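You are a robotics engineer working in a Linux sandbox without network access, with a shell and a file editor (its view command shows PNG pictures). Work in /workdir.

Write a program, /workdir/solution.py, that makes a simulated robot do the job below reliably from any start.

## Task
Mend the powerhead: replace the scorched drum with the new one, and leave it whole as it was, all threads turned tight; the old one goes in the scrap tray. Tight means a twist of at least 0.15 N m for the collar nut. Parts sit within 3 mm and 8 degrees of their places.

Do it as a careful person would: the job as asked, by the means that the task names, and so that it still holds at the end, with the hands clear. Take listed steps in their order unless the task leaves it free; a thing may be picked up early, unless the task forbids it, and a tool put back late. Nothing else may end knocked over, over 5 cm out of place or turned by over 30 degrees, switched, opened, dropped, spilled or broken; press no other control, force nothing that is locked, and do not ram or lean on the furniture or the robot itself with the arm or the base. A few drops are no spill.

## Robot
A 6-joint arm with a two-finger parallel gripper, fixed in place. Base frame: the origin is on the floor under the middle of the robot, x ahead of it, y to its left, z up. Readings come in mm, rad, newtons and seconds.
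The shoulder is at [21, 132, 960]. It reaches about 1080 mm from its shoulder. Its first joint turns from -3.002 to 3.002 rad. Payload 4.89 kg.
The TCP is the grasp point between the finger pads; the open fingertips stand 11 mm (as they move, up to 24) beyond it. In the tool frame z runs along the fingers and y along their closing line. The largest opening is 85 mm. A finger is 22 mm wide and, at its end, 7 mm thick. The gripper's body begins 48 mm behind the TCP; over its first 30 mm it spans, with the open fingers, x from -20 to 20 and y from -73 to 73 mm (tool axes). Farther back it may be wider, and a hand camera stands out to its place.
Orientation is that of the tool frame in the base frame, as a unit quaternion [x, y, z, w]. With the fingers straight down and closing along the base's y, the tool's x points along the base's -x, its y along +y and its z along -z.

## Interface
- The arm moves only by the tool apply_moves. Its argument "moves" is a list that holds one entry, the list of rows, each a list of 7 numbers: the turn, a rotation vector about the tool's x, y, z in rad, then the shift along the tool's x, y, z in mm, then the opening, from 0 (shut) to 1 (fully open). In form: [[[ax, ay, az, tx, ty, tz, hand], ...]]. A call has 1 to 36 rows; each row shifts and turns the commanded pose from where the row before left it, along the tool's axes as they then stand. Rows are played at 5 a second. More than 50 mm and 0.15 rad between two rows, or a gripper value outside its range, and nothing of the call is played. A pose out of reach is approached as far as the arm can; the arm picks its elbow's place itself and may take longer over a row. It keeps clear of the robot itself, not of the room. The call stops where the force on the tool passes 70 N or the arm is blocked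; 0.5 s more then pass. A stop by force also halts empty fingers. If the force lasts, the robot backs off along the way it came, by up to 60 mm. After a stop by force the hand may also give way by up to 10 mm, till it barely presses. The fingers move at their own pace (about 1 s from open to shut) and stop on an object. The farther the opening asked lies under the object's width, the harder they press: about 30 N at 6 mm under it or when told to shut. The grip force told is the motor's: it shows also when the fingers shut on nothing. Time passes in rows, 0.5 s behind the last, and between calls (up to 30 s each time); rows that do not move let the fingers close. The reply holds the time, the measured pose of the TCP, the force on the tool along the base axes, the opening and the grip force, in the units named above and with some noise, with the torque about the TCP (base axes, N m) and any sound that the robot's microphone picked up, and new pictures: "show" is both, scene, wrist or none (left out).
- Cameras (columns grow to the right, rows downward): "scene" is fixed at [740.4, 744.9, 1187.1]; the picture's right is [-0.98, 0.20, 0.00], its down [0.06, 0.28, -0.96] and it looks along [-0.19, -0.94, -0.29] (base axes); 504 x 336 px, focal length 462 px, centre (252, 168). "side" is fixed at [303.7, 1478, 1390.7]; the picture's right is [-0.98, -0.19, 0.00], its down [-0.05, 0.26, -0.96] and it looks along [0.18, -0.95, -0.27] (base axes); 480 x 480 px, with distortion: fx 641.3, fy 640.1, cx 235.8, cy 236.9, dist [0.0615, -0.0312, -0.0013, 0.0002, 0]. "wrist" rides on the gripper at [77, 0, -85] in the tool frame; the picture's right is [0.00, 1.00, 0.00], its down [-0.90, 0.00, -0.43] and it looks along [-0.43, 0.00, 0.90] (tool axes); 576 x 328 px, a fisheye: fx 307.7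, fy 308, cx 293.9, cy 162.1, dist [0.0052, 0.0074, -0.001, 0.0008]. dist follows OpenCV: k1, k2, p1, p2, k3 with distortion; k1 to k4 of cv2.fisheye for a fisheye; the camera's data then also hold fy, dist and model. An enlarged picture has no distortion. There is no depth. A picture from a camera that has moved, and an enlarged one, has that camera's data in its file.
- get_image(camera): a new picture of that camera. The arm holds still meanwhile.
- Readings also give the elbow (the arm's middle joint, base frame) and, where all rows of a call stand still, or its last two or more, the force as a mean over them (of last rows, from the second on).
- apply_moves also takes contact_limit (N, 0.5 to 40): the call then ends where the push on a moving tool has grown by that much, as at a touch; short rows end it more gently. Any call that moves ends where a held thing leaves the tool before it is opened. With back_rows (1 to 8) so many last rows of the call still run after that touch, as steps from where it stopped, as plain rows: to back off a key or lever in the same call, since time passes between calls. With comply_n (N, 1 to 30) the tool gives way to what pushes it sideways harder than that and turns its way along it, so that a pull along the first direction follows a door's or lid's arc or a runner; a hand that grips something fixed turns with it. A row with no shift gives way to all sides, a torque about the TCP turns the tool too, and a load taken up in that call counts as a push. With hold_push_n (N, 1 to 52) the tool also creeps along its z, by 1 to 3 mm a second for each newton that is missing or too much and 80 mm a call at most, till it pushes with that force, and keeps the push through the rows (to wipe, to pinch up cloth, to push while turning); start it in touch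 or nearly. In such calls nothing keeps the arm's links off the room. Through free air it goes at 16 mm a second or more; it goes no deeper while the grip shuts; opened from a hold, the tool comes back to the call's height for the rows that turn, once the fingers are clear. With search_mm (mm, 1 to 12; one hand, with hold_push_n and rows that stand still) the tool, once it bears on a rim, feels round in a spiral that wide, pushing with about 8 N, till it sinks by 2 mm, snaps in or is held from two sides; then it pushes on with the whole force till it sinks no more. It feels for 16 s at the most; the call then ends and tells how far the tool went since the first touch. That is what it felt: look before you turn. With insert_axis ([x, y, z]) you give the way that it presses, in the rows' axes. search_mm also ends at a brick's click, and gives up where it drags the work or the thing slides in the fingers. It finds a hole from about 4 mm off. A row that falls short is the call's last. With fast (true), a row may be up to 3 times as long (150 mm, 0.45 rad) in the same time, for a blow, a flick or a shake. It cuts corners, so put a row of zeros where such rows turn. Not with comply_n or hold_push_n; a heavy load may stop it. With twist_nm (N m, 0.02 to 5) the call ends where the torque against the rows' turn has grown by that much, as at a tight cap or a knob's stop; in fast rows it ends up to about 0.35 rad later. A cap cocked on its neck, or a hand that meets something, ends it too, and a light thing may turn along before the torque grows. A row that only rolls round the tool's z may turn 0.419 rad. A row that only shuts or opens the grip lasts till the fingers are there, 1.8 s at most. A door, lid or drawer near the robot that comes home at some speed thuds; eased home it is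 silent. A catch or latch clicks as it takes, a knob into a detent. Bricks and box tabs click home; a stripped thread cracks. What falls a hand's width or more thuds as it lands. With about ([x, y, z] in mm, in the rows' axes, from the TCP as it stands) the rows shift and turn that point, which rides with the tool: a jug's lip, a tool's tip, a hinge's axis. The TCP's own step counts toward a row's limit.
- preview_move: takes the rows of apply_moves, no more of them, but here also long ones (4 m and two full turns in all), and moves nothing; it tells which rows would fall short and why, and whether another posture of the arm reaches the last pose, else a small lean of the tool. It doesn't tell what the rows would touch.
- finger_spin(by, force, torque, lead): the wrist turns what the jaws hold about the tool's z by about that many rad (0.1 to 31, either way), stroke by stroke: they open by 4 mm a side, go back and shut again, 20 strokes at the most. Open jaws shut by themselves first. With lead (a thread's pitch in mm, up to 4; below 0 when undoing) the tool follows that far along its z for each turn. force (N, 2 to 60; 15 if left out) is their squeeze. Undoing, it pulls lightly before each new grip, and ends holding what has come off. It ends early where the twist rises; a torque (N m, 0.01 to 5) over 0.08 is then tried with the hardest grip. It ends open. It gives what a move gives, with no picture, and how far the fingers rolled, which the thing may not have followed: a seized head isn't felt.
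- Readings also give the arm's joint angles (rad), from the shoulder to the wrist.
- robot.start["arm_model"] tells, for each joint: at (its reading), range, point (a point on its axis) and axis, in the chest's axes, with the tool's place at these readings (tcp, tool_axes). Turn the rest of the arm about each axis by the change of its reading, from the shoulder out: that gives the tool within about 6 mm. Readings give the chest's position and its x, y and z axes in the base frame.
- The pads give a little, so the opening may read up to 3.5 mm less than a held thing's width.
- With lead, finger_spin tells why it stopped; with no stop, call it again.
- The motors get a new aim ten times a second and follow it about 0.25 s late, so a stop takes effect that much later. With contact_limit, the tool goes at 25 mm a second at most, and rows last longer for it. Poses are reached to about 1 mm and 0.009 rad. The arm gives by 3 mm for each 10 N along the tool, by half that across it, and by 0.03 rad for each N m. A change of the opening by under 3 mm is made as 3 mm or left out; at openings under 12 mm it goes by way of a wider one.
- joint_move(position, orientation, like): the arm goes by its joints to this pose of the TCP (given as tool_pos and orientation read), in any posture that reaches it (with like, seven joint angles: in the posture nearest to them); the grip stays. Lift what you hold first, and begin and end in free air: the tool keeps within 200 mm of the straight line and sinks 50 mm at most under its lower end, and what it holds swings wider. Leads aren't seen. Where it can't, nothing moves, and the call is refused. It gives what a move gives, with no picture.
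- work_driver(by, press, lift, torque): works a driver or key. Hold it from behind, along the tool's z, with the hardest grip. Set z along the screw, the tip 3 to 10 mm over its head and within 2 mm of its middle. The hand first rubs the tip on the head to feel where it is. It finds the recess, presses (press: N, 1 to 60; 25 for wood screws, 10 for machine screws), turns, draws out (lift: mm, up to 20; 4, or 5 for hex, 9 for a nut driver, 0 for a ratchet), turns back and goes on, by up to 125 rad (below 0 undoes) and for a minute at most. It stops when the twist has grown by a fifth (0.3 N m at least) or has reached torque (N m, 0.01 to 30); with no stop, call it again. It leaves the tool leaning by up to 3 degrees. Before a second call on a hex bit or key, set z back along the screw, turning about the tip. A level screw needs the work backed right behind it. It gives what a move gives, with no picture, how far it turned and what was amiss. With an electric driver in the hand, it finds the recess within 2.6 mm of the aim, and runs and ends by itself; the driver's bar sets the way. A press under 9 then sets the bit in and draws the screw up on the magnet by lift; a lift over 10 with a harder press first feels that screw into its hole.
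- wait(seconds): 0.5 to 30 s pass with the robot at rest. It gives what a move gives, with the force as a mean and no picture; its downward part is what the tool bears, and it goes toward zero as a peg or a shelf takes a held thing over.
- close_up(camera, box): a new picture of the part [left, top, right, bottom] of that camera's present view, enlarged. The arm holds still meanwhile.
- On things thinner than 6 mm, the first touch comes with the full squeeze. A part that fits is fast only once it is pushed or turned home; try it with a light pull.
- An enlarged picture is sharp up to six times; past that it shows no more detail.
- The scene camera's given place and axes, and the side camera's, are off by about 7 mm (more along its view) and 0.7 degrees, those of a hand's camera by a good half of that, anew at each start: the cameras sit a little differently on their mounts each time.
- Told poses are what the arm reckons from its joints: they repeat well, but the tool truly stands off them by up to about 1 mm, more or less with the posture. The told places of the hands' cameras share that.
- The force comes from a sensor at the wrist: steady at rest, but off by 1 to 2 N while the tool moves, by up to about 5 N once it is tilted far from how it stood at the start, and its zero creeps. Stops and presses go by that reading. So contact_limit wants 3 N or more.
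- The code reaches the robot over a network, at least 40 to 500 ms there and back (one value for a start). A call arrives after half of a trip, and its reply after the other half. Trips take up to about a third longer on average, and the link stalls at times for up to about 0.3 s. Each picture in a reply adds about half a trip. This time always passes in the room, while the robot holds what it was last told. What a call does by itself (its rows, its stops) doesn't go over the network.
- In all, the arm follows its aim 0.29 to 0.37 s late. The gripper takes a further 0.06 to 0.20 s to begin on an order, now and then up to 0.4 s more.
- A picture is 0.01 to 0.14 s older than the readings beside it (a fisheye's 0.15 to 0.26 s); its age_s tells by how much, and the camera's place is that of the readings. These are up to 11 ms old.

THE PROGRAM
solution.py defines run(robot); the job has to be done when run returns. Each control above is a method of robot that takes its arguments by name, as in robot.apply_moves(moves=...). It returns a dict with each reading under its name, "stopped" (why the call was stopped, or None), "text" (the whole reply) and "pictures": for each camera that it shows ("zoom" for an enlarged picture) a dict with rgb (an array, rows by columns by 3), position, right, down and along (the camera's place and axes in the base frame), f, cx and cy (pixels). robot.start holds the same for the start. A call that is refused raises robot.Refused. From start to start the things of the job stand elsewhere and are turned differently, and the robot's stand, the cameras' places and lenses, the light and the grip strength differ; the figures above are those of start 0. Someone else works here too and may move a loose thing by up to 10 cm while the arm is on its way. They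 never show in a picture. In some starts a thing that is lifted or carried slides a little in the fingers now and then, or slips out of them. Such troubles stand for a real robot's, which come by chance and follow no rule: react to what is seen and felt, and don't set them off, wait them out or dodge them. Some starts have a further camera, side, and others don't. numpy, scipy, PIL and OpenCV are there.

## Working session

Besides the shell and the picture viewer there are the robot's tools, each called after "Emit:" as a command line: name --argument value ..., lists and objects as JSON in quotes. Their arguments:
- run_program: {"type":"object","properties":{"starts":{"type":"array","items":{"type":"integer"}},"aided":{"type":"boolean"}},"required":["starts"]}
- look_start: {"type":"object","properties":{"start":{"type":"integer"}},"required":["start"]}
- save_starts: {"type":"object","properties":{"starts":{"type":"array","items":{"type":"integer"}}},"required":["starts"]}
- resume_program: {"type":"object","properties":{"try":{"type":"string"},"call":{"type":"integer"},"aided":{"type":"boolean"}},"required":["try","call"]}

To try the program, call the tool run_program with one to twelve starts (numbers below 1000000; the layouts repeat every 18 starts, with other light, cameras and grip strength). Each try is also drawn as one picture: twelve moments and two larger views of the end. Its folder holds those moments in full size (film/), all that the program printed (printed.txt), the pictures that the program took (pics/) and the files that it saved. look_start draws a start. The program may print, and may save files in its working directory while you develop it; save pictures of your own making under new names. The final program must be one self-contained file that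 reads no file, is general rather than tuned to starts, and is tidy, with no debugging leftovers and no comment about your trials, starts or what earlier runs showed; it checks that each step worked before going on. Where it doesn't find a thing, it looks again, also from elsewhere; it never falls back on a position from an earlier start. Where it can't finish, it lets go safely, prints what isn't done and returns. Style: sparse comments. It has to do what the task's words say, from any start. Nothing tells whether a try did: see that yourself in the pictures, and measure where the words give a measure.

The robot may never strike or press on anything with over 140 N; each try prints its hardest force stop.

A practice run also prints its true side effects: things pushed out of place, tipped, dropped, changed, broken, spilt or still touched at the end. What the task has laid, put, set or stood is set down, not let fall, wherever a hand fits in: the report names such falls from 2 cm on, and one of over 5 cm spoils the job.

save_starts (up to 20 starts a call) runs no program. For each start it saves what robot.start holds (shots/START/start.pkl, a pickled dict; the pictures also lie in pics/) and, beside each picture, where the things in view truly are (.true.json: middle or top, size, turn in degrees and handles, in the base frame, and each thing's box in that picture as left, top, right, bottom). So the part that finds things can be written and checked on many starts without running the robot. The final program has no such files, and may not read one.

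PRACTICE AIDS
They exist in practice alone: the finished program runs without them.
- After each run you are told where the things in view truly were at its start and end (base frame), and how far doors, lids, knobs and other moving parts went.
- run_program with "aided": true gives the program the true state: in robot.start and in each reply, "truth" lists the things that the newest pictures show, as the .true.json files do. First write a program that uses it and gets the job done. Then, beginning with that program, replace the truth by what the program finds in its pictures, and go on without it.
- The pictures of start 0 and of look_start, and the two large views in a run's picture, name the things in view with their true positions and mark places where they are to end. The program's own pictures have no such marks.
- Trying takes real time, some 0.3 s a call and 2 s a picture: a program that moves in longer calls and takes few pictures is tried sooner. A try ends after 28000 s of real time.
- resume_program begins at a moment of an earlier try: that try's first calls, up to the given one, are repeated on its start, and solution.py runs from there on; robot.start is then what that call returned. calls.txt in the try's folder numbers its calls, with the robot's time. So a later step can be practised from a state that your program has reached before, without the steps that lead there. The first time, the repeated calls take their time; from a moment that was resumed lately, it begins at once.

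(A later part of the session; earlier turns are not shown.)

View /workdir/pics/sheet44_133.png

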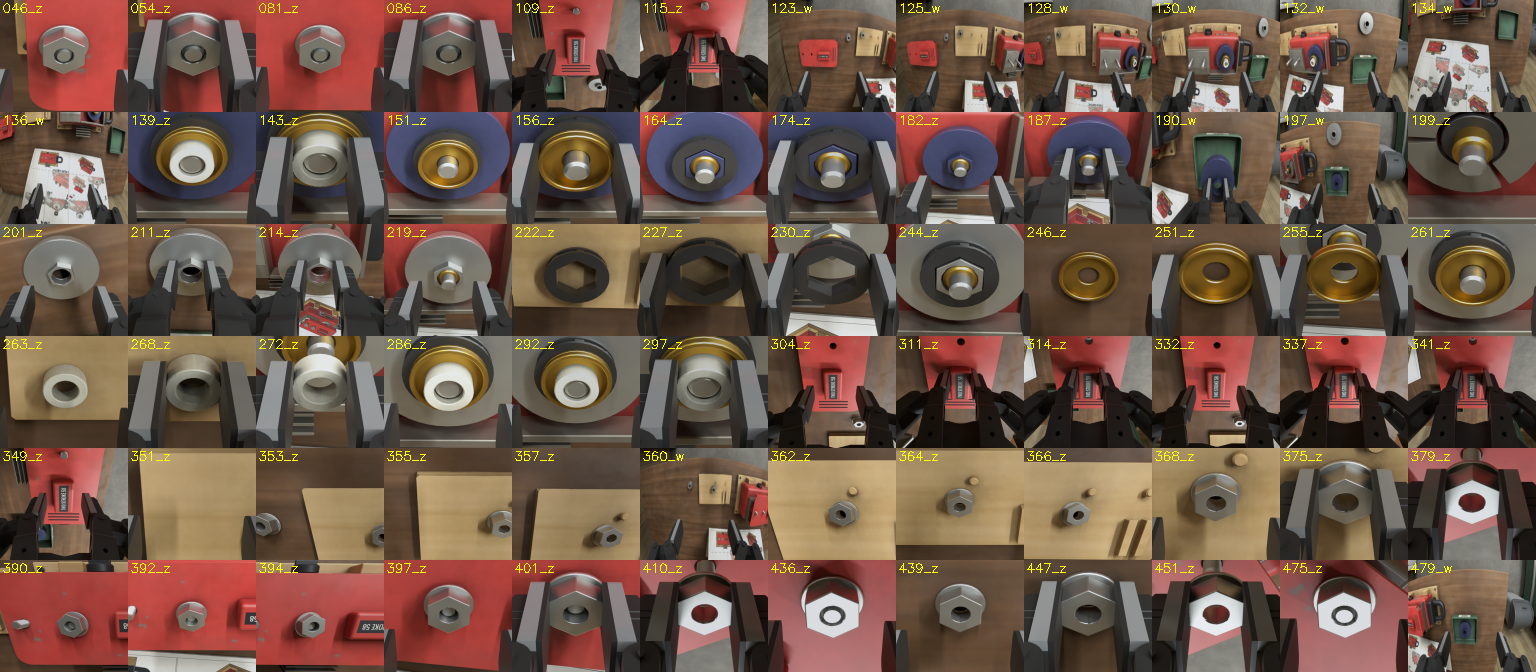

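View /workdir/pics/sheet44_137.png

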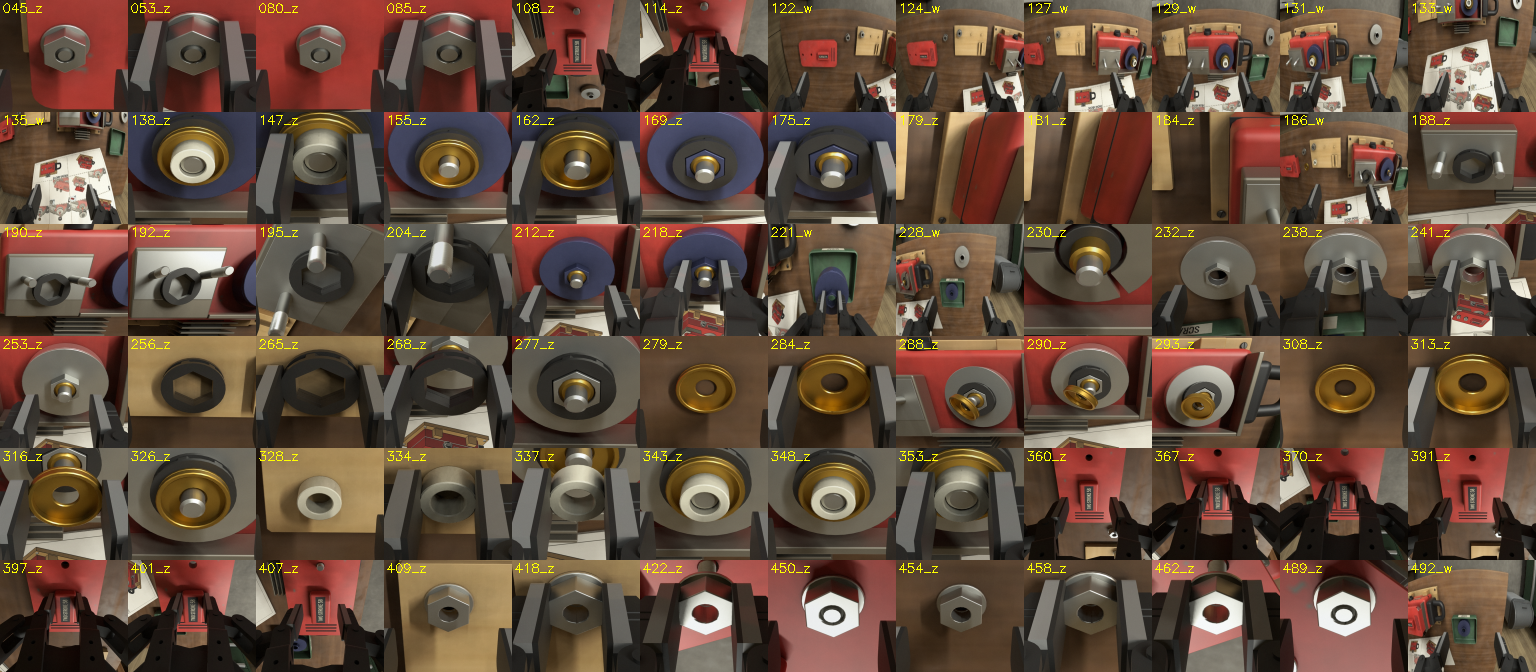

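View /workdir/pics/sheet44_140.png

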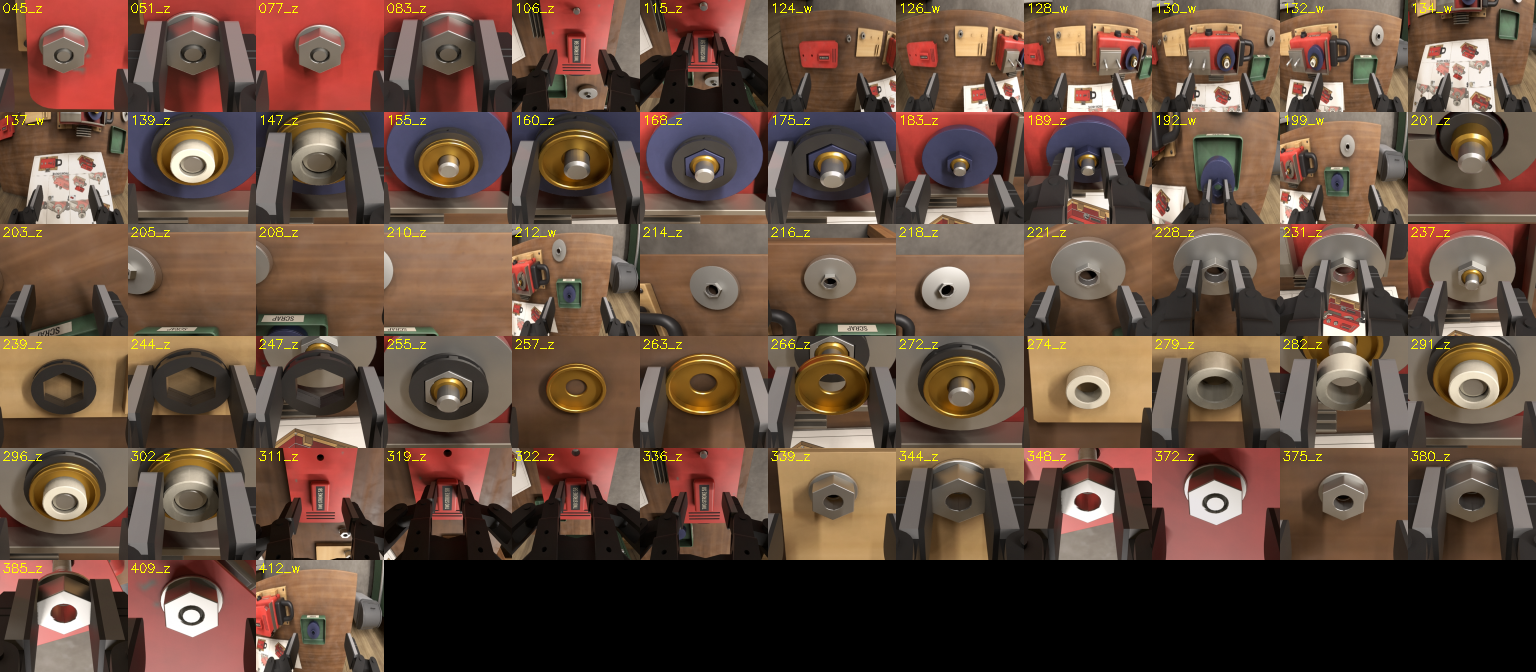

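View /workdir/pics/sheet44_141.png

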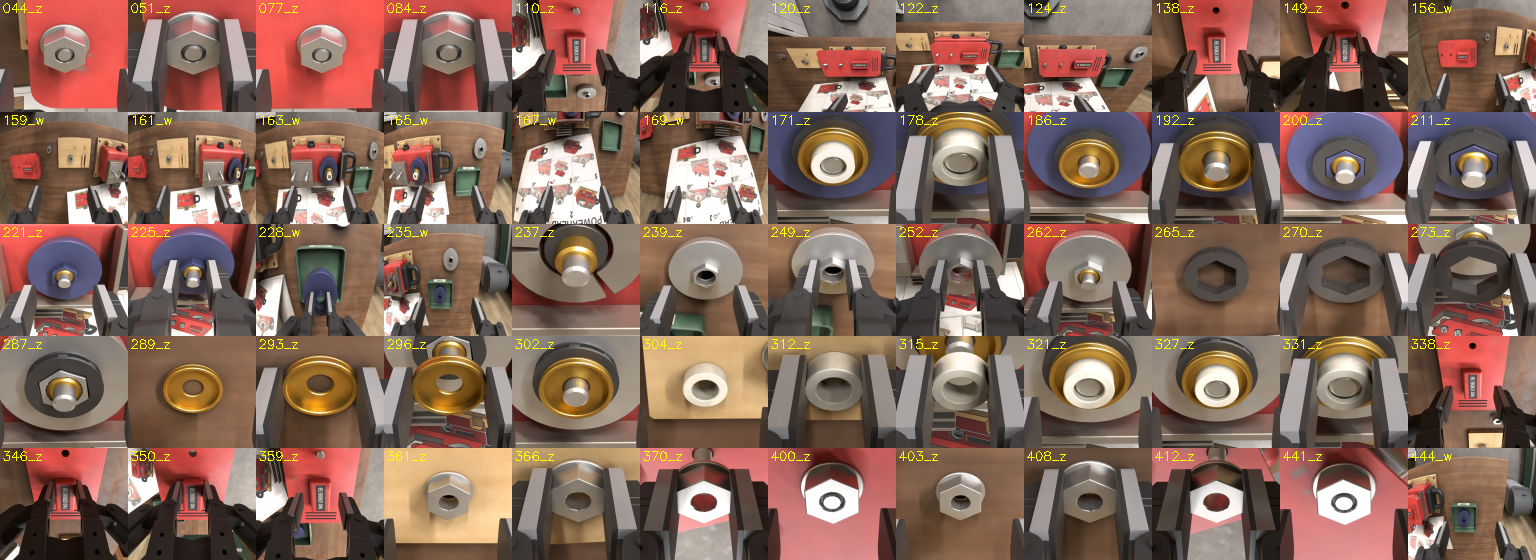

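View /workdir/pics/sheet44_142.png

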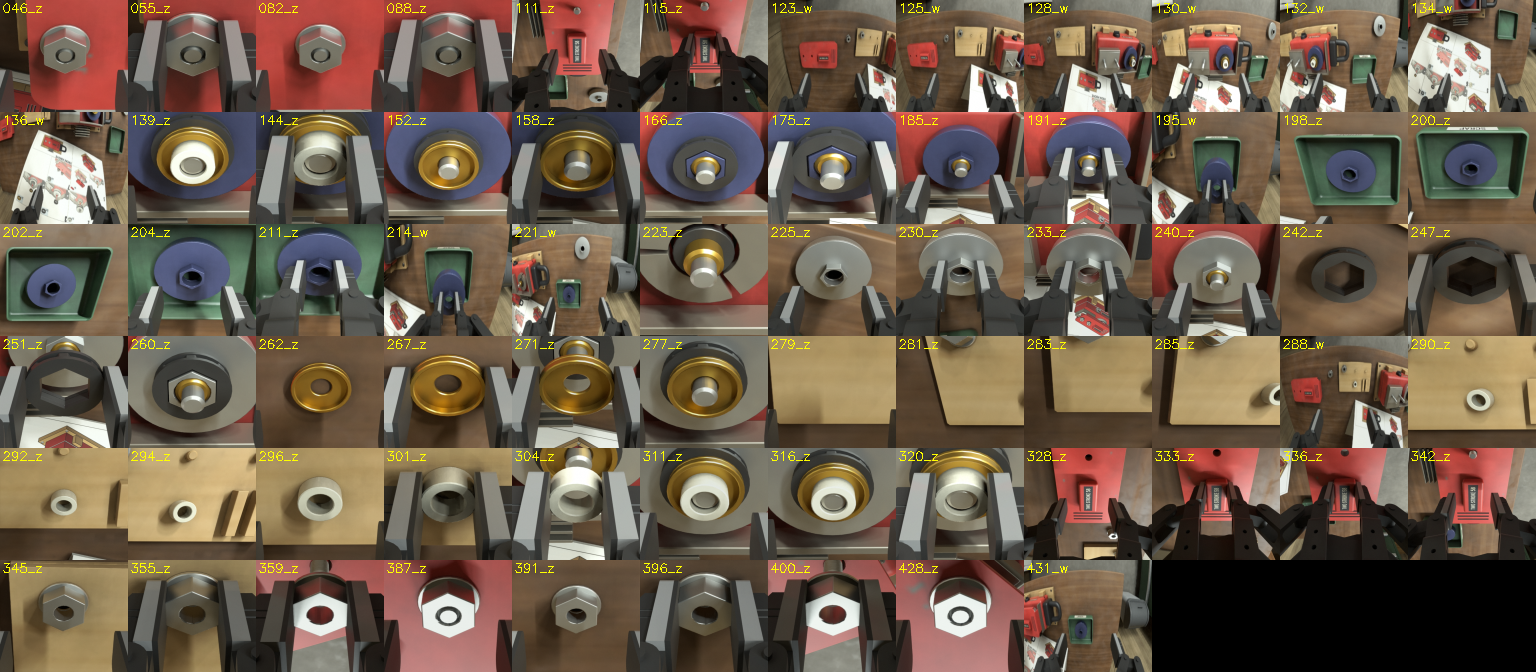

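```bash
cd /workdir && cmp solution.py final_044.py && echo "solution.py is the tested file"; grep -n "^import\|^from\|    import" solution.py; grep -n "open(\|pickle\|truth\|imwrite\|sleep" solution.py; grep -n "#" solution.py | cut -c1-130; grep -n "print(" solution.py | cut -c1-130
```

```text
solution.py is the tested file
2:from dataclasses import dataclass
3:from functools import lru_cache
4:from itertools import islice, product
6:import cv2
7:import numpy as np
8:from scipy.ndimage import maximum_filter, maximum_filter1d, minimum_filter
9:from scipy.optimize import least_squares, minimize
10:from scipy.spatial.transform import Rotation as Rot
14:CHANCE = 0.2  # how well an edge matches clutter
64:# ---------------------------------------------------------------- seeing
371:# ---------------------------------------------------------------- moving
565:# ---------------------------------------------------------------- the powerhead and its parts
567:# The powerhead's frame: u from the crankshaft towards the studs, v towards the leaflet, z above the bench.
585:# Blocks: the ranges of u, v and z, and a radius by which they are widened.
665:    width: float            # between the fingers
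666:    depth: float            # how far below its top the fingertips go
667:    seat: float             # height of its top when fitted
668:    period: float = 0.      # turn after which it looks the same; 0 if round
670:    ahead: float = 0.       # from its top's middle to where it is gripped
671:    wall: float = 0.        # radius of a wall that can be gripped from the open side
672:    dish: float = 0.        # depth of a hollow in its top in which another part rests
675:    pos: np.ndarray = None  # its top's middle, as last seen
766:# ---------------------------------------------------------------- finding things
783:        self.felt = []  # blocks where something unseen was touched
837:    # ---- the powerhead
949:    # ---- the bench
1108:# ---------------------------------------------------------------- handling parts
1120:    slant: float = 0.  # of the fingers to the part's axis, about their closing line
1476:# ---------------------------------------------------------------- the job
1497:    # ---- taking apart
1588:    # ---- putting together
1768:        print('Done: the new drum is fitted, both nuts are tight, and the scorched drum is in the tray.')
1770:        print(f'Stopped: {trouble}. Not done:', '; '.join(name for name, _ in todo))
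1774:        print('The hand could not be drawn clear:', trouble)
```

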